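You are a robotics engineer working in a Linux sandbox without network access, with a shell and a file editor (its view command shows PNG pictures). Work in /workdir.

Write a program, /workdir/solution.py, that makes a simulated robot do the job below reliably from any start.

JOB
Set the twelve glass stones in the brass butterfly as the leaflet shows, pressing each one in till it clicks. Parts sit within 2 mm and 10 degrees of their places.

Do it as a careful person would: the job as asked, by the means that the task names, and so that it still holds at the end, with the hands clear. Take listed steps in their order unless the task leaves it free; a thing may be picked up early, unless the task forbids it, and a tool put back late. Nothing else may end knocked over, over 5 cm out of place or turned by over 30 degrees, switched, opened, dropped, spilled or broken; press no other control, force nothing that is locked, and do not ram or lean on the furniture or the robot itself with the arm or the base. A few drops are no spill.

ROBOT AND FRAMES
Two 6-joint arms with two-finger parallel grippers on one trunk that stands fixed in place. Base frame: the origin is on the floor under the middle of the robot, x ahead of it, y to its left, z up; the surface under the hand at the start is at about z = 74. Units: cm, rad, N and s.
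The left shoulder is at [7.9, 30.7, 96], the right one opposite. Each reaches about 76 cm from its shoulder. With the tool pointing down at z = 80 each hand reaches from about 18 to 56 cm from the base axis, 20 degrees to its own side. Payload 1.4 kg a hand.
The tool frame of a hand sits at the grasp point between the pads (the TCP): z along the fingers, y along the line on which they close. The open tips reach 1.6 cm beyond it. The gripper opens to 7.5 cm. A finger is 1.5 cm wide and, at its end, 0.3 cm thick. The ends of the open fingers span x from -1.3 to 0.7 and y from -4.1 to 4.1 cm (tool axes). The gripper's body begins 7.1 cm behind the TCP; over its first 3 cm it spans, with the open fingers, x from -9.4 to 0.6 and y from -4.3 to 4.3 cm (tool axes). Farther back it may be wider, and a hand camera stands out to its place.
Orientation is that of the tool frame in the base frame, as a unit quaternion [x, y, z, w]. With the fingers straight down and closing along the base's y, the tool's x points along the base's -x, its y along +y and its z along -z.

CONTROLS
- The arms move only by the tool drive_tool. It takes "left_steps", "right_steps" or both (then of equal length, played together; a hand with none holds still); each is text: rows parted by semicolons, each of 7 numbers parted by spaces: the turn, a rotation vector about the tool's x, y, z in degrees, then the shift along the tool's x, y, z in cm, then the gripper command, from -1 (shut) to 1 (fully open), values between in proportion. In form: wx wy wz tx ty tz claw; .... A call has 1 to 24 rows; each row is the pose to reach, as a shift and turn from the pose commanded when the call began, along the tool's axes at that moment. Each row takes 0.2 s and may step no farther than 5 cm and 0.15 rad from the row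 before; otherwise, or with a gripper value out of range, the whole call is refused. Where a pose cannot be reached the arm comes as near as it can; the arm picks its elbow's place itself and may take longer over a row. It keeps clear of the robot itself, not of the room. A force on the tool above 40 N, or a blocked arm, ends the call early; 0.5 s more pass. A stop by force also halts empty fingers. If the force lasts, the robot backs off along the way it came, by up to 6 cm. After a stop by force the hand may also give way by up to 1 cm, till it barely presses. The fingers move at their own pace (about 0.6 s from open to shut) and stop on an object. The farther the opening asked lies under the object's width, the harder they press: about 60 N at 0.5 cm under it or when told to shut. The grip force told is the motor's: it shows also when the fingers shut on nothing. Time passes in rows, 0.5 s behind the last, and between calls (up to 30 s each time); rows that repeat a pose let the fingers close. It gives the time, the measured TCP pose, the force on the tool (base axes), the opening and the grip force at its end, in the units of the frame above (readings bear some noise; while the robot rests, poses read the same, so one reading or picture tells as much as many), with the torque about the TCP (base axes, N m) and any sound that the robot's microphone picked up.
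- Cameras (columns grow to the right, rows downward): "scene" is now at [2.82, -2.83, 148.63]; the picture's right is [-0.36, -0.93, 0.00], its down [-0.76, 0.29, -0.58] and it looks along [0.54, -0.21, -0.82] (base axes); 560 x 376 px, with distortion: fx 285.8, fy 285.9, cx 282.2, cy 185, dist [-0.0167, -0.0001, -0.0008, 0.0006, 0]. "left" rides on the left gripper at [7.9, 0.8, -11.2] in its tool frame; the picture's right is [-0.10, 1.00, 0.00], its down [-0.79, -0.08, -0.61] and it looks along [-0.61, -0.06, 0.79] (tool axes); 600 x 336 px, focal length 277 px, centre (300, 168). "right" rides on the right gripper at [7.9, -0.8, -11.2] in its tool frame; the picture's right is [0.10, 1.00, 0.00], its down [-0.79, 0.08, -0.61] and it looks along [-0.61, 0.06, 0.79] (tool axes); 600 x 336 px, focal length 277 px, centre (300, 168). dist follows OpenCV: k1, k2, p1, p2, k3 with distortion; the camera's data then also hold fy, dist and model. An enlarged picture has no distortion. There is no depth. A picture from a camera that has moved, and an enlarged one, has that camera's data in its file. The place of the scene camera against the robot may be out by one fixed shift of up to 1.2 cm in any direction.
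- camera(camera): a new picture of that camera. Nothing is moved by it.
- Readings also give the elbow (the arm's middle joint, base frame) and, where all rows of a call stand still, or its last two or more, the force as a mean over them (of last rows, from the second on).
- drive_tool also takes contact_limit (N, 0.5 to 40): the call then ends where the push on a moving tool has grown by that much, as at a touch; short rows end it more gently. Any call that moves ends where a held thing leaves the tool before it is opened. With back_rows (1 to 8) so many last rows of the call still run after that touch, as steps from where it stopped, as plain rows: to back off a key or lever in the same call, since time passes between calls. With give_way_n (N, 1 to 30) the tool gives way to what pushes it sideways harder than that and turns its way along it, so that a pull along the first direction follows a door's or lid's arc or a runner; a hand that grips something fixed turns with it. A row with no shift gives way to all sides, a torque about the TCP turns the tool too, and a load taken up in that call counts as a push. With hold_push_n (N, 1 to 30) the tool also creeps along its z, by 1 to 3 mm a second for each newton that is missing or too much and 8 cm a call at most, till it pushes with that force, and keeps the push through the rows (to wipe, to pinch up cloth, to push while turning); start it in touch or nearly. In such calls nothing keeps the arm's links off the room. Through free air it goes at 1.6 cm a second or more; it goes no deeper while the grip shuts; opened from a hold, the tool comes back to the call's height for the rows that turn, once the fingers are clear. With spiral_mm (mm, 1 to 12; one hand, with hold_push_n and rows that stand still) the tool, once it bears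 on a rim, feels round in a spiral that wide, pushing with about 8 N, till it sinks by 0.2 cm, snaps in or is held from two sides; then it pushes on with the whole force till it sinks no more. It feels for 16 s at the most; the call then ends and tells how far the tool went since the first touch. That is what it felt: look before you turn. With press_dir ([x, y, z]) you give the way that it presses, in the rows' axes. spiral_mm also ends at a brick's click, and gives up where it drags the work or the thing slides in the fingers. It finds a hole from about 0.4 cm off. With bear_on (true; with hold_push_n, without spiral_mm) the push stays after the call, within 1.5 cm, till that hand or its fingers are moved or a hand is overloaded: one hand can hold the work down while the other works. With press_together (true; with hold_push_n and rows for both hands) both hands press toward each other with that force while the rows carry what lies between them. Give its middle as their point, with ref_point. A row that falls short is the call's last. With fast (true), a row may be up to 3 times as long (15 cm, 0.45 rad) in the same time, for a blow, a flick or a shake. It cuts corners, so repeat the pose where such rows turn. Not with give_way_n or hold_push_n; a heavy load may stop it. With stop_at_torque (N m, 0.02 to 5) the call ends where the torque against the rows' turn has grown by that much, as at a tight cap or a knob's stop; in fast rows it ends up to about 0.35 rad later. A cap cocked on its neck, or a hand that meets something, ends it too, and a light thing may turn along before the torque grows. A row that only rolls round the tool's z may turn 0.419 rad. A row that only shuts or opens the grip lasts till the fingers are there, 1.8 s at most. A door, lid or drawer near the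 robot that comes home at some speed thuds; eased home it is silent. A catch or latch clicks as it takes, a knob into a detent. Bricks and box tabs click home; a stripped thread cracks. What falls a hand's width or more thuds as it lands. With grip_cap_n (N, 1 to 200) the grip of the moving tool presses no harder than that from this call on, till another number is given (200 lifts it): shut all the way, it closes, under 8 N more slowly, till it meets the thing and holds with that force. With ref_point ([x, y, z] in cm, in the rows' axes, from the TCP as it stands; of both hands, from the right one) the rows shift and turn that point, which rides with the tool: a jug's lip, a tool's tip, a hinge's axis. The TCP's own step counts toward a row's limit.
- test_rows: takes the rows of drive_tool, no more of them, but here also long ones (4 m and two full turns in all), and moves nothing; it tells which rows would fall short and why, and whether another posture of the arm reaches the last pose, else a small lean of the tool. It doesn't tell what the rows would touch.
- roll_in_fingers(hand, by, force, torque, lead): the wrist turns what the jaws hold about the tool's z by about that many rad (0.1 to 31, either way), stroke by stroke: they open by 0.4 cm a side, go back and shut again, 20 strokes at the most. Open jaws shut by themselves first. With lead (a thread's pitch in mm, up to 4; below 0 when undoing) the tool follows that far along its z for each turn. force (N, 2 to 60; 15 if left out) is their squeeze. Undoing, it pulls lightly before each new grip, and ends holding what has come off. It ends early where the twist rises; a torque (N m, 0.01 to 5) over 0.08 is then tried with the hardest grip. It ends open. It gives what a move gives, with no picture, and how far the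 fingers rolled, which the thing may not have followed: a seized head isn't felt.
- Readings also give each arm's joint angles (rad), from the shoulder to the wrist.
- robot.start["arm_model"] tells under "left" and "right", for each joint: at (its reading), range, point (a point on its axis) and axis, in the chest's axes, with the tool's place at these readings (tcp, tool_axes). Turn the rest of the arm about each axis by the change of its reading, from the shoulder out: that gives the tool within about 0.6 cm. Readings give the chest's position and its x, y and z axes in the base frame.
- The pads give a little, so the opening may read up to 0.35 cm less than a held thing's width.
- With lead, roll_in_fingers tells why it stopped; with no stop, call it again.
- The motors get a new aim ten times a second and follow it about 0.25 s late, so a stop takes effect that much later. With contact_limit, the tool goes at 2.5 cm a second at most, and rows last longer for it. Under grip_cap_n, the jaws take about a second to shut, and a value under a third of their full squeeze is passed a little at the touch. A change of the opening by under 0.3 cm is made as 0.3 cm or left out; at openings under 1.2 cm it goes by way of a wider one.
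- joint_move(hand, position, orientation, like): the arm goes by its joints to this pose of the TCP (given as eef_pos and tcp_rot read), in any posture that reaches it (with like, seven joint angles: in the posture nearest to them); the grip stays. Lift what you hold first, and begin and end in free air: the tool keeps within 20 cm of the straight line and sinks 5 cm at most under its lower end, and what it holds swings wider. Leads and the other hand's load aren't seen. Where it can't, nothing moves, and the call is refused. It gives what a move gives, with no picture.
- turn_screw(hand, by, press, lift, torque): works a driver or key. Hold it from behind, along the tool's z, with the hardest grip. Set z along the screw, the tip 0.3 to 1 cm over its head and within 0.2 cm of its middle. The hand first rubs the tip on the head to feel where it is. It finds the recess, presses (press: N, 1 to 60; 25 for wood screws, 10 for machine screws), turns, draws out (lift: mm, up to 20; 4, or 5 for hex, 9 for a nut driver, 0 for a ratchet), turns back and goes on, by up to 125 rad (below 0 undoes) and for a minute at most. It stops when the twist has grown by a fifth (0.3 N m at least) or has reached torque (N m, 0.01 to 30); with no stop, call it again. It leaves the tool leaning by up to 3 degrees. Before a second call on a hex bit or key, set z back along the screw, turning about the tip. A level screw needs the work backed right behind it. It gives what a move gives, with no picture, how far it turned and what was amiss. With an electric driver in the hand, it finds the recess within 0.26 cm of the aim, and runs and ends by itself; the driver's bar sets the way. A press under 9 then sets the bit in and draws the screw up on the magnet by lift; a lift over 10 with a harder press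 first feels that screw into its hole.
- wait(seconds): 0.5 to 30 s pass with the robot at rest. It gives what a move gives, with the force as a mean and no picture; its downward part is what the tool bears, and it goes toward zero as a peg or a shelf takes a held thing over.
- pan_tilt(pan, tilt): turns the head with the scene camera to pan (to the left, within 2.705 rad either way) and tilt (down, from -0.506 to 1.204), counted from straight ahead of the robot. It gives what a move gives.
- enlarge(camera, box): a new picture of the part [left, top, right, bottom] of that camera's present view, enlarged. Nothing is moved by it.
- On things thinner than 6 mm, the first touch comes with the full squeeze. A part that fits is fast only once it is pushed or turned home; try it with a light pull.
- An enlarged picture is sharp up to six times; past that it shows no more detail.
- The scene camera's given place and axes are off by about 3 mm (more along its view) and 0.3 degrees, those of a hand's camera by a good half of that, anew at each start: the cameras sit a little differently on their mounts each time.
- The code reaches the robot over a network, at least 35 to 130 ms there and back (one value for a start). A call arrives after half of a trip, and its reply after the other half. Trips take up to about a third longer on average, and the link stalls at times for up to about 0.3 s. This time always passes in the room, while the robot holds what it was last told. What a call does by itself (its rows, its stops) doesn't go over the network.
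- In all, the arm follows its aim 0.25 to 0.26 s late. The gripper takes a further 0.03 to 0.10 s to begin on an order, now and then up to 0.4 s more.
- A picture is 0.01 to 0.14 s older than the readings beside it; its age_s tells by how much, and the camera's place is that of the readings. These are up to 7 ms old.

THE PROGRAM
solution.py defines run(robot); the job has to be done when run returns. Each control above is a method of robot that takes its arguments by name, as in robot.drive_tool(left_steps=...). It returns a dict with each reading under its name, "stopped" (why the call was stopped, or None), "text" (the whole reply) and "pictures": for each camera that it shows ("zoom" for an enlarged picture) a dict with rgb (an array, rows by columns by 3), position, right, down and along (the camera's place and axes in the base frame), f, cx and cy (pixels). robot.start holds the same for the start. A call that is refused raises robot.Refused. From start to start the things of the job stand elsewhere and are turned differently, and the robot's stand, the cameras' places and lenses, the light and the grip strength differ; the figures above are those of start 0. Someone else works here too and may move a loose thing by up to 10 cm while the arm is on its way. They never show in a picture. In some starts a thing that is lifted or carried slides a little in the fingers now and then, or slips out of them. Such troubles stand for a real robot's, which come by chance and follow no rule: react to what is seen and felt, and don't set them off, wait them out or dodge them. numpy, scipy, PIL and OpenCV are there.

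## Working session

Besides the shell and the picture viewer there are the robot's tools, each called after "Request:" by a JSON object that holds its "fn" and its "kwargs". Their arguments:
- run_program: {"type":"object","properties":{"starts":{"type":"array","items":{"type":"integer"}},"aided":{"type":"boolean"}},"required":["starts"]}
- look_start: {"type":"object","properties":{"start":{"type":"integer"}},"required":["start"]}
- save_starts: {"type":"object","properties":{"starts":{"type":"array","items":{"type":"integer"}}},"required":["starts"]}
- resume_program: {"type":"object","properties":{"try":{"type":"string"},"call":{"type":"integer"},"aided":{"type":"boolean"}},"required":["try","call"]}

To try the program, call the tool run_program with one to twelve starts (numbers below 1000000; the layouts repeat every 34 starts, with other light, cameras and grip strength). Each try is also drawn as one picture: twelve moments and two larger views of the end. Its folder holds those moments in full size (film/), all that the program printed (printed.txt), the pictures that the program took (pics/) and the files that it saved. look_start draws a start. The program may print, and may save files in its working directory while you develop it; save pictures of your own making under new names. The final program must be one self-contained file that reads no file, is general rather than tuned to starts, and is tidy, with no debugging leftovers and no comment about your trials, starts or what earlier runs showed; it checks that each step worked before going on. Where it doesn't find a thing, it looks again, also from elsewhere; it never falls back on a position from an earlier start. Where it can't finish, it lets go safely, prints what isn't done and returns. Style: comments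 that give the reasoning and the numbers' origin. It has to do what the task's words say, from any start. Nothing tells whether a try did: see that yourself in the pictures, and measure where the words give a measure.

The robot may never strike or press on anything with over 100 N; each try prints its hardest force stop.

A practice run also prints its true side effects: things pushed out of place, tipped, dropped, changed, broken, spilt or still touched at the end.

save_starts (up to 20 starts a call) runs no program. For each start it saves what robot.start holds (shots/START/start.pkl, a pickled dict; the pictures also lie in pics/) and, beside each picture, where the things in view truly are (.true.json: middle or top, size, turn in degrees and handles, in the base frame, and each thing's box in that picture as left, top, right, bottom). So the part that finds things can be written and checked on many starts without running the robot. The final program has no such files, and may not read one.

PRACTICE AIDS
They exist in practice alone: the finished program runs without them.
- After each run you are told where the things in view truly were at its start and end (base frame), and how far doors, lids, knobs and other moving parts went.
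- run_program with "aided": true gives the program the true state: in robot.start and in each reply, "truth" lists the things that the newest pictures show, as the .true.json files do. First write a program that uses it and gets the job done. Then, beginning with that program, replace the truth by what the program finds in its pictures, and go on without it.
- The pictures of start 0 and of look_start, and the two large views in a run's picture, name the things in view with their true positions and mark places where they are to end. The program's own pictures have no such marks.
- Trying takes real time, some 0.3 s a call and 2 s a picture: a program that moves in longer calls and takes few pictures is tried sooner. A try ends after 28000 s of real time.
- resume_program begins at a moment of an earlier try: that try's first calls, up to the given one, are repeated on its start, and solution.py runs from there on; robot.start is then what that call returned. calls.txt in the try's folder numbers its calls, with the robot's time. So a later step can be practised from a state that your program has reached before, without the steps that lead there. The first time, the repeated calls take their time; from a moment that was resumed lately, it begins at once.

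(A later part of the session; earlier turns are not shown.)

```bash
cd /workdir && ls && wc -l src/*.py && cat src/10_shapes.py src/20_views.py
```

```text
dev
mk.sh
mont.py
pics
runs
shots
solution.py
src
start0
v
  116 src/10_shapes.py
  199 src/20_views.py
  194 src/30_stones.py
   26 src/35_fingers.py
  164 src/36_chart.py
  254 src/40_arm.py
  212 src/50_bench.py
  570 src/60_job.py
 1735 total
import copy
import functools
import itertools

import cv2
import numpy as np
from scipy.interpolate import CubicSpline
from scipy.optimize import least_squares
from scipy.spatial.transform import Rotation

# ---------------------------------------------------------------- geometry (cm, rad)

X, Y, Z = np.eye(3)
DEG = np.pi / 180


def rot(vector):
    return Rotation.from_rotvec(vector).as_matrix()


def rotvec(matrix):
    return Rotation.from_matrix(matrix).as_rotvec()


def norm(v):
    return np.linalg.norm(v, axis=-1)


def unit(v):
    return v / np.maximum(norm(v), 1e-9)[..., None]


def dot(a, b):
    return np.sum(a * b, -1)


def ramp(value, low, high):
    """0 at low, 1 at high, linear between."""
    return np.clip((value - low) / (high - low), 0, 1)


def lifted(points, height):
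    """Plane points as space points."""
    return np.c_[points, np.broadcast_to(height, len(points))]


class Pose:
    """A rigid placement; calling it maps points from the thing's frame outward."""

    def __init__(self, R=np.eye(3), p=(0, 0, 0)):
        self.R, self.p = np.array(R, float), np.array(p, float)

    def __call__(self, points):
        return np.asarray(points) @ self.R.T + self.p

    def __matmul__(self, other):
        return Pose(self.R @ other.R, self(other.p))

    @property
    def inv(self):
        return Pose(self.R.T, -self.p @ self.R)

    def moved(self, shift):
        return Pose(self.R, self.p + shift)

    def turned(self, vector, pivot):
        R = rot(vector)
        return Pose(R @ self.R, R @ (self.p - pivot) + pivot)


def angle(a, b):
    """By how much two poses are turned against each other."""
    return np.arccos(np.clip((np.sum(a.R * b.R) - 1) / 2, -1, 1))


def polygon(n, a, b):
    t = 2 * np.pi * np.arange(n) / n
    return np.c_[a * np.cos(t), b * np.sin(t)]


def rectangle(a, b):
    return np.array([[a, -b], [a, b], [-a, b], [-a, -b]])


def side_normals(plan):
    d = unit(np.roll(plan, -1, 0) - plan)
    return np.c_[d[:, 1], -d[:, 0]]


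def grown(plan, by):
    n = side_normals(plan)
    m = np.roll(n, 1, 0)
    return plan + by * (n + m) / (1 + dot(n, m))[:, None]


# ---------------------------------------------------------------- the parts

PLANS = {'black': rectangle(.65, 1.7), 'purple': polygon(16, .8, 1.3), 'blue': polygon(16, 1.4, 1.4),
         'pink': rectangle(.9, .9), 'red': polygon(16, .9, .9), 'green': polygon(6, 1.25, 1.25),
         'white': polygon(16, .712, .712)}
SEATS = {'black': (0, -2.75), 'purple': (0, 2.27), 'blue': (5.22, 3.27), 'pink': (9.34, 6.28),
         'red': (9.34, 2.47), 'green': (4.43, -3.55), 'white': (6.84, -6.67)}
BEZELS = [(kind, np.array([side * x, y, 0])) for kind, (x, y) in SEATS.items()
          for side in ((-1, 1) if x else (1,))]
PLATE, RIM, GAP, WALL = .42, .30, .05, .17
BORDER = np.array([
    (0, -6.42), (.35, -6.03), (.71, -5.07), (.81, -4.85), (1.21, -4.65), (1.47, -4.73), (1.7, -5.02),
    (2.44, -6.31), (3.78, -7.9), (4.72, -8.57), (6.06, -9.04), (7.01, -8.98), (7.88, -8.54),
    (8.71, -7.73), (9.27, -6.24), (9.18, -4.74), (8.5, -3.05), (7.41, -1.86), (6.65, -1.37),
    (6.29, -1.18), (6.08, -1.02), (6.12, -.43), (6.64, -.21), (7.89, .07), (9.3, .46), (10.23, .89),
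    (11.35, 2.2), (11.72, 3.46), (11.9, 5.53), (11.65, 7.49), (11.07, 8.5), (10.03, 8.89),
    (8.68, 8.83), (7.08, 8.38), (4.67, 7.11), (2.55, 5.15), (1.84, 4.02), (1.56, 3.65), (1.13, 3.6),
    (.64, 4.58), (.45, 5.46), (.66, 5.87), (.47, 6.58), (0, 6.76)])
VEINS = np.array([[(1.6, 2.65), (4.02, 6.06), (7.64, 7.67)], [(6.86, 3.87), (8.54, 4.36), (11.05, 4.37)],
                  [(1.85, .26), (5.99, .75), (9.85, .86)], [(1.85, -.76), (5.53, -1.55), (8.34, -3.96)],
                  [(2, -4.35), (3.62, -6.57), (5.66, -8.29)]])


# ---------------------------------------------------------------- pictures and edge fitting

class View:
    """A picture without distortion and the camera that took it."""

    def __init__(self, picture):
        self.rgb = np.asarray(picture['rgb'], np.float32)
        u, _, v = np.linalg.svd(np.stack([picture[k] for k in ('right', 'down', 'along')], 1))
        self.pose = Pose(u @ v, picture['position'])
        self.f = picture['f']
        self.centre = np.array([picture['cx'], picture['cy']]) - .5   # whole numbers at pixel middles
        self.size = np.array(self.rgb.shape[1::-1])
        self.ground = np.percentile(self.rgb[::8, ::8].max(-1), 60)

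    def project(self, points):
        local = self.pose.inv(points)
        return self.centre + self.f * local[..., :2] / np.maximum(local[..., 2:], .1)

    def on_level(self, pixel, height):
        """The point at this height that the pixel shows."""
        ray = self.pose.R @ np.r_[(pixel - self.centre) / self.f, 1]
        return self.pose.p + ray * (height - self.pose.p[2]) / min(ray[2], -.05)

    def scale(self, points):
        """Pixels per cm at these points."""
        return self.f / np.maximum(self.pose.inv(points)[..., 2], 1)

    def holds(self, pixels, margin=3):
        return np.all((pixels > margin) & (pixels < self.size - 1 - margin), -1)

    def sample(self, pixels):
        pixels = pixels.astype(np.float32)
        return cv2.remap(self.rgb, pixels[..., 0], pixels[..., 1], cv2.INTER_LINEAR,
                         borderMode=cv2.BORDER_REPLICATE)


class Scan:
    """Colour profiles across model edges, and the place along each where the edge really is."""

    STEPS = np.arange(-15, 16)

    def __init__(self, view, pose, points, tangents, towards, reach):
        self.view, self.points = view, points
        self.pixels = view.project(pose(points))
        along = unit(view.project(pose(points + .01 * tangents)) - self.pixels)
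        across = np.c_[-along[:, 1], along[:, 0]]
        way = view.project(pose(points + .01 * towards)) - self.pixels
        self.across = across * np.where(dot(way, across) < 0, -1, 1)[:, None]
        self.scale = view.scale(pose(points))
        self.step = np.maximum(reach * self.scale, 3) / 10
        grid = self.pixels[:, None] + (self.STEPS * self.step[:, None])[..., None] * self.across[:, None]
        spread = (np.maximum(1, .07 * self.scale)[:, None] * along)[:, None]
        self.colours = sum(view.sample(grid + k * spread) for k in (-1, -.5, 0, .5, 1)) / 5

    @staticmethod
    def rise(values):
        """The step in a profile at each of its 27 inner samples."""
        return (values[:, 4:] + values[:, 3:-1] - values[:, 1:-3] - values[:, :-4]) / 2

    def choose(self, response, merit):
        """Take the peak of response with the most merit (0 to 1); nearer ones are favoured."""
        middle = response[:, 1:-1]
        peak = (middle >= response[:, 2:]) & (middle > response[:, :-2])
        steps = self.STEPS[3:-3]
        j = np.argmax(peak * merit[:, 1:-1] * np.exp(-.5 * (steps / 9) ** 2), 1)
        i = np.arange(len(j))
        a, b, c = response[i, j], response[i, j + 1], response[i, j + 2]
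        offset = (steps[j] + peak[i, j] * .5 * (a - c) / np.minimum(a - 2 * b + c, -1e-6)) * self.step
        self.found = self.pixels + offset[:, None] * self.across
        self.weight = merit[i, j + 1] * peak[i, j] * self.view.holds(self.found)
        self.merit, self.sigma = merit, np.maximum(4 * self.step, .7)
        return self

    def misses(self, pose):
        return dot(self.found - self.view.project(pose(self.points)), self.across)

    def agreement(self, pose):
        return self.weight / (1 + (self.misses(pose) / self.sigma) ** 2)


def align(scans, pose, prior, firmness, pivot):
    """Robust Gauss-Newton steps that lay the model's edges on the found ones.

    firmness is the inverse covariance of the prior: turns, then shifts of the model's point pivot.
    """
    for _ in range(3):
        centre = pose(pivot)
        H = firmness.copy()
        g = firmness @ np.r_[rotvec(prior.R @ pose.R.T), prior(pivot) - centre]
        for scan in scans:
            view, points, miss = scan.view, pose(scan.points), scan.misses(pose)
            local = view.pose.inv(points)
            slope = np.c_[scan.across, -dot(scan.across, local[:, :2]) / local[:, 2]]
            slope = (view.f / local[:, 2:] * slope) @ view.pose.R.T
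            J = np.c_[np.cross(points - centre, slope), slope]
            weight = scan.weight / (scan.sigma * (1 + (miss / scan.sigma) ** 2)) ** 2
            H += J.T @ (J * weight[:, None])
            g += J.T @ (weight * miss)
        step = np.linalg.solve(H, g)
        pose = pose.turned(step[:3], centre).moved(step[3:])
    return pose


def firm(turn, shift):
    """A prior from its standard deviations (one or three of each)."""
    return np.diag(1 / np.r_[np.ones(3) * turn, np.ones(3) * shift] ** 2)


# ---------------------------------------------------------------- seeing the butterfly

def brassness(rgb):
    """About 0.7 on brass, 0.25 on the bead board, 0.1 or less on the table and on stones."""
    low = np.minimum(rgb[..., 0], rgb[..., 1])
    return (low - rgb[..., 2]) / (low + 15)


class Butterfly:
    """The edges of the butterfly in its own frame: outline, engraved lines and bezel walls."""

    OUTLINE, LINE, BEZEL = range(3)

    def __init__(self):
        loop = np.r_[BORDER, BORDER[-2:0:-1] * [-1, 1], BORDER[:1]]
        length = np.r_[0, np.cumsum(norm(np.diff(loop, axis=0)))]
        curve = CubicSpline(length, loop, bc_type='periodic')
        t = np.linspace(0, length[-1], 400, endpoint=False)
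        self.outward = unit(curve(t, 1)) @ [[0, -1], [1, 0]]
        self.outline = curve(t) + .26 * self.outward
        lines, across = [curve(t)], [self.outward]
        for vein in np.r_[VEINS, VEINS * [-1, 1]]:
            for a, b in zip(vein, vein[1:]):
                lines.append(np.linspace(a, b, int(norm(b - a) / .25))[1:-1])
                across.append(np.tile(unit(b - a) @ [[0, -1], [1, 0]], (len(lines[-1]), 1)))
        self.lines, self.across = np.concatenate(lines), np.concatenate(across)
        self.walls = []
        for kind, seat in BEZELS:
            inner = grown(PLANS[kind], GAP) + seat[:2]
            count = -(-24 // len(inner))
            share = ((np.arange(count) + .5) / count)[:, None]
            faces = [(plan[:, None] * (1 - share) + np.roll(plan, -1, 0)[:, None] * share).reshape(-1, 2)
                     for plan in (inner, grown(inner, WALL))]
            self.walls.append((inner, *faces, np.repeat(side_normals(inner), count, 0)))

    def edges(self, eye, fine):
        """Points, plane normals, ways to the brighter side and sorts of the edges seen from eye."""
        parts = []

        def add(sort, points, height, normals, towards, keep=slice(None)):
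            parts.append([a[keep] for a in (lifted(points, height), normals, towards,
                                            np.full(len(points), sort))])

        # The plate's edge is rounded: its silhouette lies low on the near side, high on the far.
        near = dot(unit(eye[:2] - self.outline), self.outward)
        add(self.OUTLINE, self.outline, -.17 - .1 * near, self.outward, lifted(-self.outward, 0))
        if fine:
            add(self.LINE, self.lines, 0, self.across, lifted(self.across, 0))
            for plan, inner, outer, normals in self.walls:
                # A wall shows as a dark band: its outer face on the near side, its inner on the far.
                near = dot(eye[:2] - outer, normals) > 0
                foot = np.where(near[:, None], outer, inner)
                over = foot + (eye[:2] - foot) * RIM / eye[2]
                wide = np.abs(dot(over - foot, normals)) > .05
                sides = side_normals(plan)
                clear = near | np.all(over @ sides.T < dot(sides, plan) - .03, 1)
                up = np.tile(Z, (len(foot), 1))
                add(self.BEZEL, foot, RIM, normals, up, wide)
                add(self.BEZEL, foot, 0, normals, -up, wide & clear)
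        return [np.concatenate(a) for a in zip(*parts)]

    def scan(self, view, pose, reach):
        points, normals, towards, sort = self.edges(pose.inv(view.pose.p), reach < .3)
        keep = view.holds(view.project(pose(points)), -reach * 20) & (view.pose.inv(pose(points))[:, 2] > 4)
        if not keep.any():
            return None
        sort = sort[keep, None]
        scan = Scan(view, pose, points[keep], np.cross(Z, lifted(normals[keep], 0)), towards[keep], reach)
        brass, light = brassness(scan.colours), np.log(scan.colours[..., 0] + 15)
        before, after = brass[:, :-4], brass[:, 4:]
        # The black fingers against brass must not pass for the outline.
        lit = scan.colours[:, :-4].min(-1) > .3 * scan.colours[:, 4:, 1]
        outline = Scan.rise(np.clip(brass, .1, .65)) / .55 * lit * (after > .35)
        sides = np.pad(light, ((0, 0), (2, 2)), 'edge')
        line = 4 * (np.minimum(sides[:, :-8], sides[:, 8:]) - light[:, 2:-2])
        response = np.where(sort == self.LINE, line, 2 * Scan.rise(light))
        merit = ramp(response, .06, .5) * (np.minimum(before, after) > .35)
        response = np.where(sort == self.LINE, -light[:, 2:-2], response)
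        scan.sort = sort[:, 0]
        return scan.choose(np.where(sort == self.OUTLINE, outline, response),
                           np.where(sort == self.OUTLINE, ramp(outline, .1, .4) * (.3 if reach < .2 else 1), merit))

    def fit(self, views, pose, reaches, firmness, pivot=np.zeros(3)):
        """The pose that suits the views, searched within ever smaller reaches, and its support."""
        prior, scans = pose, []
        for reach in reaches:
            scans = [s for s in (self.scan(view, pose, reach) for view in views) if s]
            pose = align(scans, pose, prior, firmness, pivot)
        return pose, sum(s.agreement(pose).sum() for s in scans), scans
```

```bash
cd /workdir && cat src/30_stones.py src/35_fingers.py src/36_chart.py
```

```text
# ---------------------------------------------------------------- seeing the stones

# Every stone has the same profile, measured in close pictures: (height, share of the full plan).
TALL = 1.4
TIERS = [(0, .88), (.14, 1), (.98, 1), (1.23, .84), (TALL, .56)]
MIDDLE = Z * TALL / 2
OVER = Pose(rot(np.pi * X), TALL * Z)   # a stone turned onto its crown
# Hue and its spread (degrees), then the saturations between which a pixel comes to count as coloured.
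HUES = {'blue': (222, 32, .2, .4), 'purple': (290, 40, .15, .3), 'pink': (343, 26, .18, .3),
        'red': (0, 20, .4, .55), 'green': (120, 55, .18, .33)}


def likeness(kind, rgb, ground):
    """How much each pixel looks like this kind of stone (0 to 1); ground is the surroundings' brightness."""
    hue, strength, value = np.moveaxis(cv2.cvtColor(np.float32(rgb), cv2.COLOR_RGB2HSV), -1, 0)
    if kind == 'black':
        return ramp(value / ground, .7, .45) * ramp(strength, .75, .5)
    if kind == 'white':
        return ramp(strength, .5, .3) * ramp(value / ground, .4, .7)
    middle, width, pale, strong = HUES[kind]
    return ramp(np.abs((hue - middle + 180) % 360 - 180), width, .6 * width) * ramp(strength, pale, strong)


def contrast(rgb):
    """Colours on a log scale, so that a step counts alike in light and shade; the offset tames the grain."""
    return 1.36 * np.log(rgb + 60)


class Shape:
    """A stone's shape, its origin in the middle of its flat foot, and the ways to find it in a view.

    Glass takes on the look of its surroundings, so the pose comes from the edges between facets.
    """

    def __init__(self, kind):
        self.kind, self.plan = kind, PLANS[kind]
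        n = len(self.plan)
        self.period = 2 * np.pi / (2 if kind in ('black', 'purple') else n)
        self.twins = [Pose(rot(Z * turn)) for turn in np.arange(0, 6.28, self.period)]
        self.corners = np.concatenate([lifted(self.plan * size, z) for z, size in TIERS])
        self.radius = norm(self.plan).max()
        # Where the pads can take it: across opposite sides; the oval only across its two axes.
        self.sides = lifted(side_normals(rectangle(1, 1) if kind == 'purple' else self.plan), 0)
        top = len(self.corners) - n
        faces = [list(range(n))[::-1], list(range(top, top + n))]
        faces += [[t + i, t + (i + 1) % n, t + n + (i + 1) % n, t + n + i]
                  for t in range(0, top, n) for i in range(n)]
        a, b, c = self.corners[[f[:3] for f in faces]].transpose(1, 0, 2)
        self.normals = unit(np.cross(b - a, c - a))
        self.levels = dot(self.normals, a)
        edges = {}
        for k, face in enumerate(faces):
            for ends in zip(face, face[1:] + face[:1]):
                edges.setdefault(tuple(sorted(ends)), []).append(k)
        self.ends, self.faces = self.corners[list(edges)], np.array(list(edges.values()))
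        span = self.ends[:, 1] - self.ends[:, 0]
        counts = np.maximum(np.round(norm(span) / .28), 1).astype(int)
        self.edge = np.repeat(np.arange(len(span)), counts)
        share = np.concatenate([(np.arange(k) + .5) / k for k in counts])
        self.points = self.ends[self.edge, 0] + share[:, None] * span[self.edge]
        self.tangents = unit(span)[self.edge]

    def width(self, direction):
        return np.ptp(self.corners @ direction)

    def facing(self, eye):
        """For each edge, how many of its two faces look at eye: 1 on the silhouette, 2 inside it."""
        return (self.normals @ eye > self.levels)[self.faces].sum(1)

    def scan(self, view, pose, reach, shown):
        seen = self.facing(pose.inv(view.pose.p))[self.edge]
        keep = (seen == 1 if reach > .2 else seen > 0) & shown   # from afar, inner edges only mislead
        outward = self.normals[self.faces[self.edge[keep]]].sum(1)
        scan = Scan(view, pose, self.points[keep], self.tangents[keep], outward, reach)
        scan.silhouette = seen[keep] == 1
        step = norm(Scan.rise(contrast(scan.colours)))
        like = likeness(self.kind, scan.colours, view.ground)
        inside = np.maximum.accumulate(like[:, ::-1], 1)[:, ::-1]
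        bounds = .5 + .5 * inside[:, :-4] - .4 * like[:, 4:] * (self.kind != 'white')
        return scan.choose(step, ramp(step, .02, .2) ** .5 * np.where(scan.silhouette[:, None], bounds, .6))

    def fit(self, view, pose, reaches, firmness, shown=True):
        """The pose near this one that suits the view, and a score: about 1 if true, under 0.4 by chance.

        The score is the edge strength right on the model's edges less that beside them.
        """
        prior = pose
        for reach in reaches:
            pose = align([self.scan(view, pose, reach, shown)], pose, prior, firmness, MIDDLE)
        scan = self.scan(view, pose, .12, shown)
        merit = np.maximum(scan.merit[:, 1:-1], .8 * np.maximum(scan.merit[:, 2:], scan.merit[:, :-2]))
        gain = merit[:, 12] - merit[:, np.r_[4:9, 16:21]].mean(1)
        return pose, np.sum(gain * view.holds(scan.pixels)) / max(scan.silhouette.sum(), 8)

    def colour(self, view, pose):
        """How much of the stone's inner part, lying like this, has the stone's colour."""
        pixels = view.project(pose(self.points * .8 + MIDDLE * .2))
        return likeness(self.kind, view.sample(pixels[None]), view.ground).mean()

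    def rated(self, view, fit):
        """Black shows few edges of its own, so a fit is marked down where it takes in the ground beside it."""
        return fit[0], fit[1] * (ramp(self.colour(view, fit[0]), 0, .9) if self.kind == 'black' else 1)

    def refit(self, view, pose):
        """The pose and score in a new view, whose place may be some millimetres out against the last one's."""
        shifts = np.random.default_rng(0).normal(0, .2, (12, 3))
        fits = [self.fit(view, pose, (.4, .3, .2, .12, .08, .06), firm(.08, .5))]
        fits += [self.fit(view, pose.moved(shift), (.2, .12, .08, .06), firm(.04, .3)) for shift in shifts]
        return max((self.rated(view, fit) for fit in fits), key=lambda fit: fit[1] + .1 * (fit[0] is fits[0][0]))

    def attitudes(self):
        """Orientations by their tilt, close enough together for a fit to do the rest."""
        turns = np.linspace(0, self.period, round(self.period / (11 * DEG)), endpoint=False)
        for tilt, count in ((0, 1), (16, 6), (32, 10), (50, 12), (70, 14), (90, 20), (135, 8), (180, 1)):
            yield [rot(Z * heading) @ rot(Y * tilt * DEG) @ rot(Z * turn)
                   for heading in np.linspace(0, 2 * np.pi, count, endpoint=False) for turn in turns]

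    def template(self, view, pose, zoom):
        """The stone as edge directions and area, drawn round its middle with zoom times the view's scale."""
        half = int((self.radius + .8) * view.scale(pose(MIDDLE)) * zoom)
        image = np.zeros((2 * half + 1, 2 * half + 1, 3), np.float32)
        ends = (view.project(pose(self.ends)) - view.project(pose(MIDDLE))) * zoom + half
        seen = self.facing(pose.inv(view.pose.p))
        d = ends[:, 1] - ends[:, 0]
        angle = 2 * np.arctan2(d[:, 0], -d[:, 1])
        for sort, weight in ((2, .25), (1, 1)):
            for (a, b), t in zip(np.int32(ends[seen == sort] * 16), angle[seen == sort]):
                cv2.line(image, a, b, (weight * np.cos(t), weight * np.sin(t), 0), 1, cv2.LINE_8, 4)
        area = np.zeros(image.shape[:2], np.float32)
        cv2.fillConvexPoly(area, cv2.convexHull(np.int32(ends.reshape(-1, 2) * 16)), 1, cv2.LINE_8, 4)
        ring = cv2.dilate(area, np.ones((5, 5))) - area
        image[..., :2] /= norm(d[seen == 1]).sum()
        image[..., 2] = (area / area.sum() - ring / ring.sum()) * (.3 if self.kind == 'white' else 1)
        return image

    def evidence(self, rgb):
        """What templates are matched with: the direction (doubled) of colour edges, and the likeness."""
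        smooth = cv2.GaussianBlur(contrast(rgb), (0, 0), .8)
        gx, gy = (cv2.Sobel(smooth, -1, *axes) / 8 for axes in ((1, 0), (0, 1)))
        power = dot(gx, gx) + dot(gy, gy) + .03 ** 2
        return np.dstack([(dot(gx, gx) - dot(gy, gy)) / power, 2 * dot(gx, gy) / power,
                          likeness(self.kind, rgb, np.percentile(rgb.max(-1), 60))]).astype(np.float32)

    def guesses(self, view, near, within, fineness):
        """The three best template matches of each tilt, at fineness pixels a cm."""
        pixel, zoom = view.project(near), fineness / view.scale(near)
        side = 2 * int((within + self.radius + .85) * fineness) + 3
        warp = np.c_[np.eye(2) * zoom, side // 2 - pixel * zoom]
        evidence = self.evidence(cv2.warpAffine(cv2.GaussianBlur(view.rgb, (0, 0), .35 / zoom), warp,
                                                (side, side), borderMode=cv2.BORDER_REPLICATE))
        for attitudes in self.attitudes():
            matches = []
            for R in attitudes:
                template = self.template(view, Pose(R, near - R @ MIDDLE), zoom)
                match = cv2.matchTemplate(evidence, template, cv2.TM_CCORR)
                _, best, _, place = cv2.minMaxLoc(match)
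                middle = view.on_level(pixel + (np.array(place) - len(match) // 2) / zoom, near[2])
                matches.append((best, Pose(R, middle - R @ MIDDLE)))
            yield from (pose for _, pose in sorted(matches, key=lambda match: -match[0])[:3])

    def find(self, view, near, within):
        """The pose and score of a stone whose middle is within so many cm of near, however it lies.

        Reflections make many false fits, so the best ones are shaken and turned over to see if they hold.
        """
        def rank(fit):
            return -fit[1] - .03 * (fit[0].R[2, 2] > .995)

        fits, chance, loose = [], np.random.default_rng(0), firm(.15, [1, 1, .5])
        for fineness in (12, 20):
            for pose in self.guesses(view, near, within, fineness):
                fits += [self.rated(view, self.fit(view, pose, reaches, loose))
                         for reaches in ((.3, .21, .15, .1, .07), (.15, .1, .07))]
            for i in range(40):
                pose = sorted(fits, key=rank)[chance.integers(1 + (40 - i) // 5)][0]
                if i % 5 == 4:
                    pose = pose @ Pose(rot(np.pi * (X, Y)[i % 2]), TALL * Z)
                pose = pose.turned(chance.normal(0, .1, 3), pose(MIDDLE))
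                pose = pose.moved(view.pose.R @ chance.normal(0, [.07, .07, .5]))
                fits.append(self.rated(view, self.fit(view, pose, (.18, .12, .08, .07), loose)))
            near, within = min(fits, key=rank)[0](MIDDLE), .35
        return min(fits, key=rank)

    def identify(self, view, near, within):
        """How sure the best reading is, and its pose: it has to beat both chance and itself turned over.

        Chance does better for white, whose colour is also that of the table, of paper and of the candles.
        """
        pose, score = self.find(view, near, within)
        rival = max(.65 if self.kind == 'white' else .4, self.refit(view, pose @ OVER)[1])
        note(' found', self.kind, pose(MIDDLE), 'tilt %.0f score %.2f rival %.2f' % (tilt_of(pose.R), score, rival), truth(self, self.kind, pose(MIDDLE)))
        return score - rival, pose


# ---------------------------------------------------------------- seeing the fingers

TIP = np.array([.65, 0, 1.6])   # the corner of the finger's end on the camera's side (tool frame)


def see_fingers(views, width):
    """The tool's true pose in the frame of these hand views, from the dark outline of the fingertips."""
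    points, tangents, outward = [], [], []
    for side in (-1, 1):
        back = np.linspace([TIP[0], width / 2 + .31, 1.2], [TIP[0], width / 2 + .66, -1.1], 12)
        end = np.linspace([TIP[0], width / 2 + .06, 1.39], [TIP[0], width / 2 + .18, 1.39], 6)
        for line, out in ((back, side * Y), (end, Z)):
            points += list(line * [1, side, 1])
            tangents += [unit(line[1] - line[0]) * [1, side, 1]] * len(line)
            outward += [out] * len(line)
    pose = Pose()
    for reach in (.5, .4, .3, .15, .1):
        scans = [Scan(view, pose, *map(np.array, (points, tangents, outward)), reach) for view in views]
        for scan in scans:
            light = scan.colours.mean(-1)
            step = Scan.rise(light)
            scan.choose(step, ramp(step / (light[:, :-4] + 20), .1, .6))
        pose = align(scans, pose, Pose(), firm(.001, .25), TIP)
    return pose


# ---------------------------------------------------------------- seeing the table as a whole

FINE = 6   # cells a cm; the smallest stone is then 8 cells wide
# The chart covers what the hands can reach on the table before the robot.
CORNER = np.array([12, -58])
CELLS = CORNER + np.stack(np.meshgrid(np.arange(70 * FINE), np.arange(104 * FINE), indexing='ij'), -1) / FINE
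BOARD, BOARD_DEPTH = .8, 11.5   # the bead board's thickness, and its flat top from front to back


def disc(radius):
    side = 2 * int(radius * FINE) + 1
    return cv2.getStructuringElement(cv2.MORPH_ELLIPSE, (side, side))


def paint(chart, outline, value):
    cv2.fillPoly(chart, [np.int32((outline[:, 1::-1] - CORNER[::-1]) * FINE * 16)], value, cv2.LINE_8, 4)
    return chart


def read_chart(chart, points):
    index = np.clip(np.int32((points[..., :2] - CORNER) * FINE + .5), 0, np.array(chart.shape[:2]) - 1)
    return chart[index[..., 0], index[..., 1]]


def from_above(views, height):
    """The level at this height, each cell taken from the view that shows it best; black where none does."""
    points = np.dstack([CELLS, np.full(CELLS.shape[:2], height)])
    rgb, best = np.zeros(points.shape, np.float32), np.zeros(points.shape[:2])
    for view in views:
        pixels = view.project(points)
        fineness = view.scale(points) * view.holds(pixels, 5)
        better = fineness > best
        rgb[better], best[better] = view.sample(pixels)[better], fineness[better]
    return rgb


class Chart:
    """The table from above: masks of its top, the bare part, the bead board and the other things."""

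    def __init__(self, views, level, outline):
        self.level = level
        wings = paint(np.zeros(CELLS.shape[:2], np.uint8), outline, 1)
        rgb = from_above(views, level + BOARD / 2)
        self.find_surfaces(rgb, wings)
        self.bare = self.table | self.board | cv2.dilate(wings, disc(.5))
        # The table's top runs from its near edge to the back of the chart.
        self.top = paint(np.zeros_like(wings), cv2.convexHull(np.float32(np.r_[CELLS[self.bare > 0], CELLS[-1]]))[:, 0], 1)
        # Whatever is thicker than a stone with its shadow is another thing, and so is all that hangs on it.
        rest = cv2.morphologyEx(cv2.erode(self.top, disc(1)) & ~self.bare, cv2.MORPH_OPEN, disc(.35))
        labels = cv2.connectedComponents(rest)[1]
        self.things = np.uint8(np.isin(labels, labels[cv2.erode(rest, disc(2.2)) > 0]))
        # Up to 2 cm of a thing's border are only its shadow: as grey as the table, but darker.
        tint = np.log((rgb + 1) / self.grey)
        shade, ground = np.uint8((np.ptp(tint, axis=-1) < .15) & (np.abs(tint[..., 1] + .4) < .5)), self.table
        for _ in range(2 * FINE):
            ground = ground | cv2.dilate(ground, disc(1 / FINE)) & shade
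        solid = cv2.morphologyEx(self.things & ~ground, cv2.MORPH_CLOSE, disc(.35))
        # From outside in, a thing is a tray's or box's edge (2 cm high), then as tall as the candles
        # (7.4 cm). Only the leaflets, which reach to the back, stand taller.
        inside = cv2.distanceTransform(cv2.morphologyEx(solid, cv2.MORPH_OPEN, disc(1.5)), cv2.DIST_L2, 5) / FINE
        self.heights = np.float32(np.interp(inside, [0, .2, 1.3, 1.6], [0, 2, 2, 8]))
        self.heights[(inside > 0) & np.isin(labels, labels[-2 * FINE])] = 30

    def find_surfaces(self, rgb, wings):
        """Table and board are even patches between edges.

        The table is the largest patch that is nearly grey, with others of its colour; paper is brighter,
        and the board is both brighter and yellower.
        """
        smooth = cv2.GaussianBlur(contrast(cv2.medianBlur(rgb, 5)), (0, 0), 1)
        edge = np.sqrt(sum(dot(g, g) for g in (cv2.Sobel(smooth, -1, *axes) / 8 for axes in ((1, 0), (0, 1)))))
        even = cv2.morphologyEx(np.uint8((edge < .03) & (rgb.max(-1) > 70)), cv2.MORPH_OPEN, disc(.5))
        _, labels, stats, _ = cv2.connectedComponentsWithStats(even, connectivity=4)
        patches = [(labels == i, np.median(rgb[labels == i], 0)) for i in np.argsort(-stats[1:, -1]) + 1
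                   if stats[i, -1] > 2 * FINE ** 2]
        self.grey = next((colour for _, colour in patches if colour.min() > .75 * colour.max()), np.full(3, 150.))
        table, scraps, board = np.zeros((3, *even.shape), np.uint8)
        for mask, colour in patches:
            red, green, blue = np.log(colour / self.grey)
            area = mask.sum() / FINE ** 2
            if abs(red - blue) < .08 and abs(green - blue) < .06 and -.3 < green < .1:
                (table if area > 200 else scraps)[mask] = 1
            elif .13 < red - blue < .45 and .08 < green - blue < .3 and red > 0 and area > 150:
                # The robot's own front may hide the board's near part, so it is drawn from its far side.
                a, b = sorted(cv2.boxPoints(cv2.minAreaRect(np.float32(CELLS[mask]))), key=lambda p: p[0])[2:]
                depth = unit(a - b)[::-1] * [1, -1] * np.sign(b[1] - a[1]) * (BOARD_DEPTH - .5)
                paint(board, np.array([a, b, b + depth, a + depth]), 1)
        # Scraps count only where the board or the butterfly can have cut them off.
        table |= scraps & (cv2.dilate(board, disc(6)) | cv2.dilate(wings, disc(2)))
        self.table, self.board = cv2.dilate(table, disc(.35)), cv2.dilate(board, disc(.35))

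    def blobs(self, views):
        """Places that stand out like a stone, as (strength from 0 to 1, kind, place), the strongest first."""
        rgb = from_above(views, self.level + 1) * self.grey.mean() / self.grey
        weight = self.table + np.float32(1e-3)
        ground = cv2.GaussianBlur(np.float32(rgb.min(-1)) * weight, (0, 0), 4 * FINE) / cv2.GaussianBlur(weight, (0, 0), 4 * FINE)
        # A stone has bare ground round it, unlike its picture in the leaflet or a figure on the tray.
        room = cv2.filter2D(np.float32(self.bare), -1, disc(4) / disc(4).sum()) > .25
        trust = np.where(self.things, .5, 1) * room * cv2.dilate(self.top, disc(1))
        found = []
        for kind, plan in PLANS.items():
            like = np.float32(likeness(kind, rgb, self.grey.mean()))
            if kind == 'white':
                like *= ramp(rgb.min(-1) / np.maximum(ground, 1), 1.05, 1.25)
            core, radius = disc(.7 * norm(plan).mean() ** .5), norm(plan).max()
            ring = disc(radius + .7 + 4 / FINE) - np.pad(disc(radius + .7), 4)
            strength = cv2.filter2D(like, -1, core / core.sum()) - 2 * cv2.filter2D(like, -1, ring / ring.sum())
            strength = cv2.GaussianBlur(strength, (0, 0), .25 * FINE)
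            peaks = (strength * trust > .2) & (strength == cv2.dilate(strength, disc(1.3)))
            found += [(value, kind, place) for value, place in zip((strength * trust)[peaks], CELLS[peaks])]
        # One place holds one stone. Pale colours and highlights also look white, so white yields to them.
        kept = []
        for blob in sorted(found, key=lambda blob: -blob[0] * (.5 if blob[1] == 'white' else 1)):
            if all(norm(blob[2] - other[2]) > 1.3 for other in kept):
                kept.append(blob)
        return sorted(kept, key=lambda blob: -blob[0])


def hand_points(closed, opening):
    """Points on the fingers, wherever they are between these widths, and on the rest of the hand."""
    fingers = []
    for back in (0, .4, .8, 1.3, 2, 3, 4.2, 5.6, 7.1):
        for x in np.linspace(TIP[0], -.55 - 1.02 * back, 3 + int(back)):
            fingers += [(x, side * y / 2, TIP[2] - back) for side in (-1, 1)
                        for y in (closed, opening, opening + .6 + .3 * back)]
    return np.array(fingers)


# The gripper's body as the robot's data give it, with the wrist behind it, and the camera as a ball.
# Leaning the hand till it touches the table shows 1 cm more on the body's far side and 1.8 cm round the lens.
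HAND_BODY = np.array([(x, y, z) for x in np.linspace(-10.4, .6, 5) for y in np.linspace(-4.3, 4.3, 5)
                      for z in (-7.1, -10.1, -14, -19)]
                     + [np.array([7.9, 0, -11.2]) + 1.8 * np.array([np.cos(t) * r, 2 * y, np.sin(t) * r])
                        for t in np.arange(0, 6.2, np.pi / 6) for y, r in ((-.7, .85), (0, 1), (.7, .85))])


class Relief:
    """Heights over the chart: as seen, widened for the doubt about where things stand, and only the sure ones."""

    def __init__(self, known, guessed):
        self.exact = np.maximum(known, guessed)
        self.near, self.wide = cv2.dilate(self.exact, disc(.55)), cv2.dilate(self.exact, disc(1.4))
        self.sure = np.maximum(known, cv2.erode(guessed, disc(1)))

    def cost(self, pose, fingers):
        """What it costs to have the hand here: nothing with room to spare, infinity if it would touch."""
        fingers, body = pose(fingers), pose(HAND_BODY)
        sure, tight, roomy = (fingers[:, 2] - read_chart(chart, fingers) for chart in (self.sure, self.exact, self.near))
        above = self.room(body)
        if sure.min() < .1 or above < .3:
            return np.inf
        return (2 * ramp(roomy.min(), .15, -.1) + ramp(tight.min(), .2, .1) + 3 * np.sum(tight < .1) ** .5
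                + ramp(above, 1.5, .3))

    def room(self, points):
        return (points[:, 2] - read_chart(self.wide, points)).min()

    def error(self, points):
        """How much too high the points of a resting stone must have been measured."""
        most, least = ((points[:, 2] - read_chart(chart, points)).min()
                       for chart in (cv2.erode(self.sure, disc(.55)), self.near))
        return np.clip(np.clip(0, least, most), -1, 1)
```

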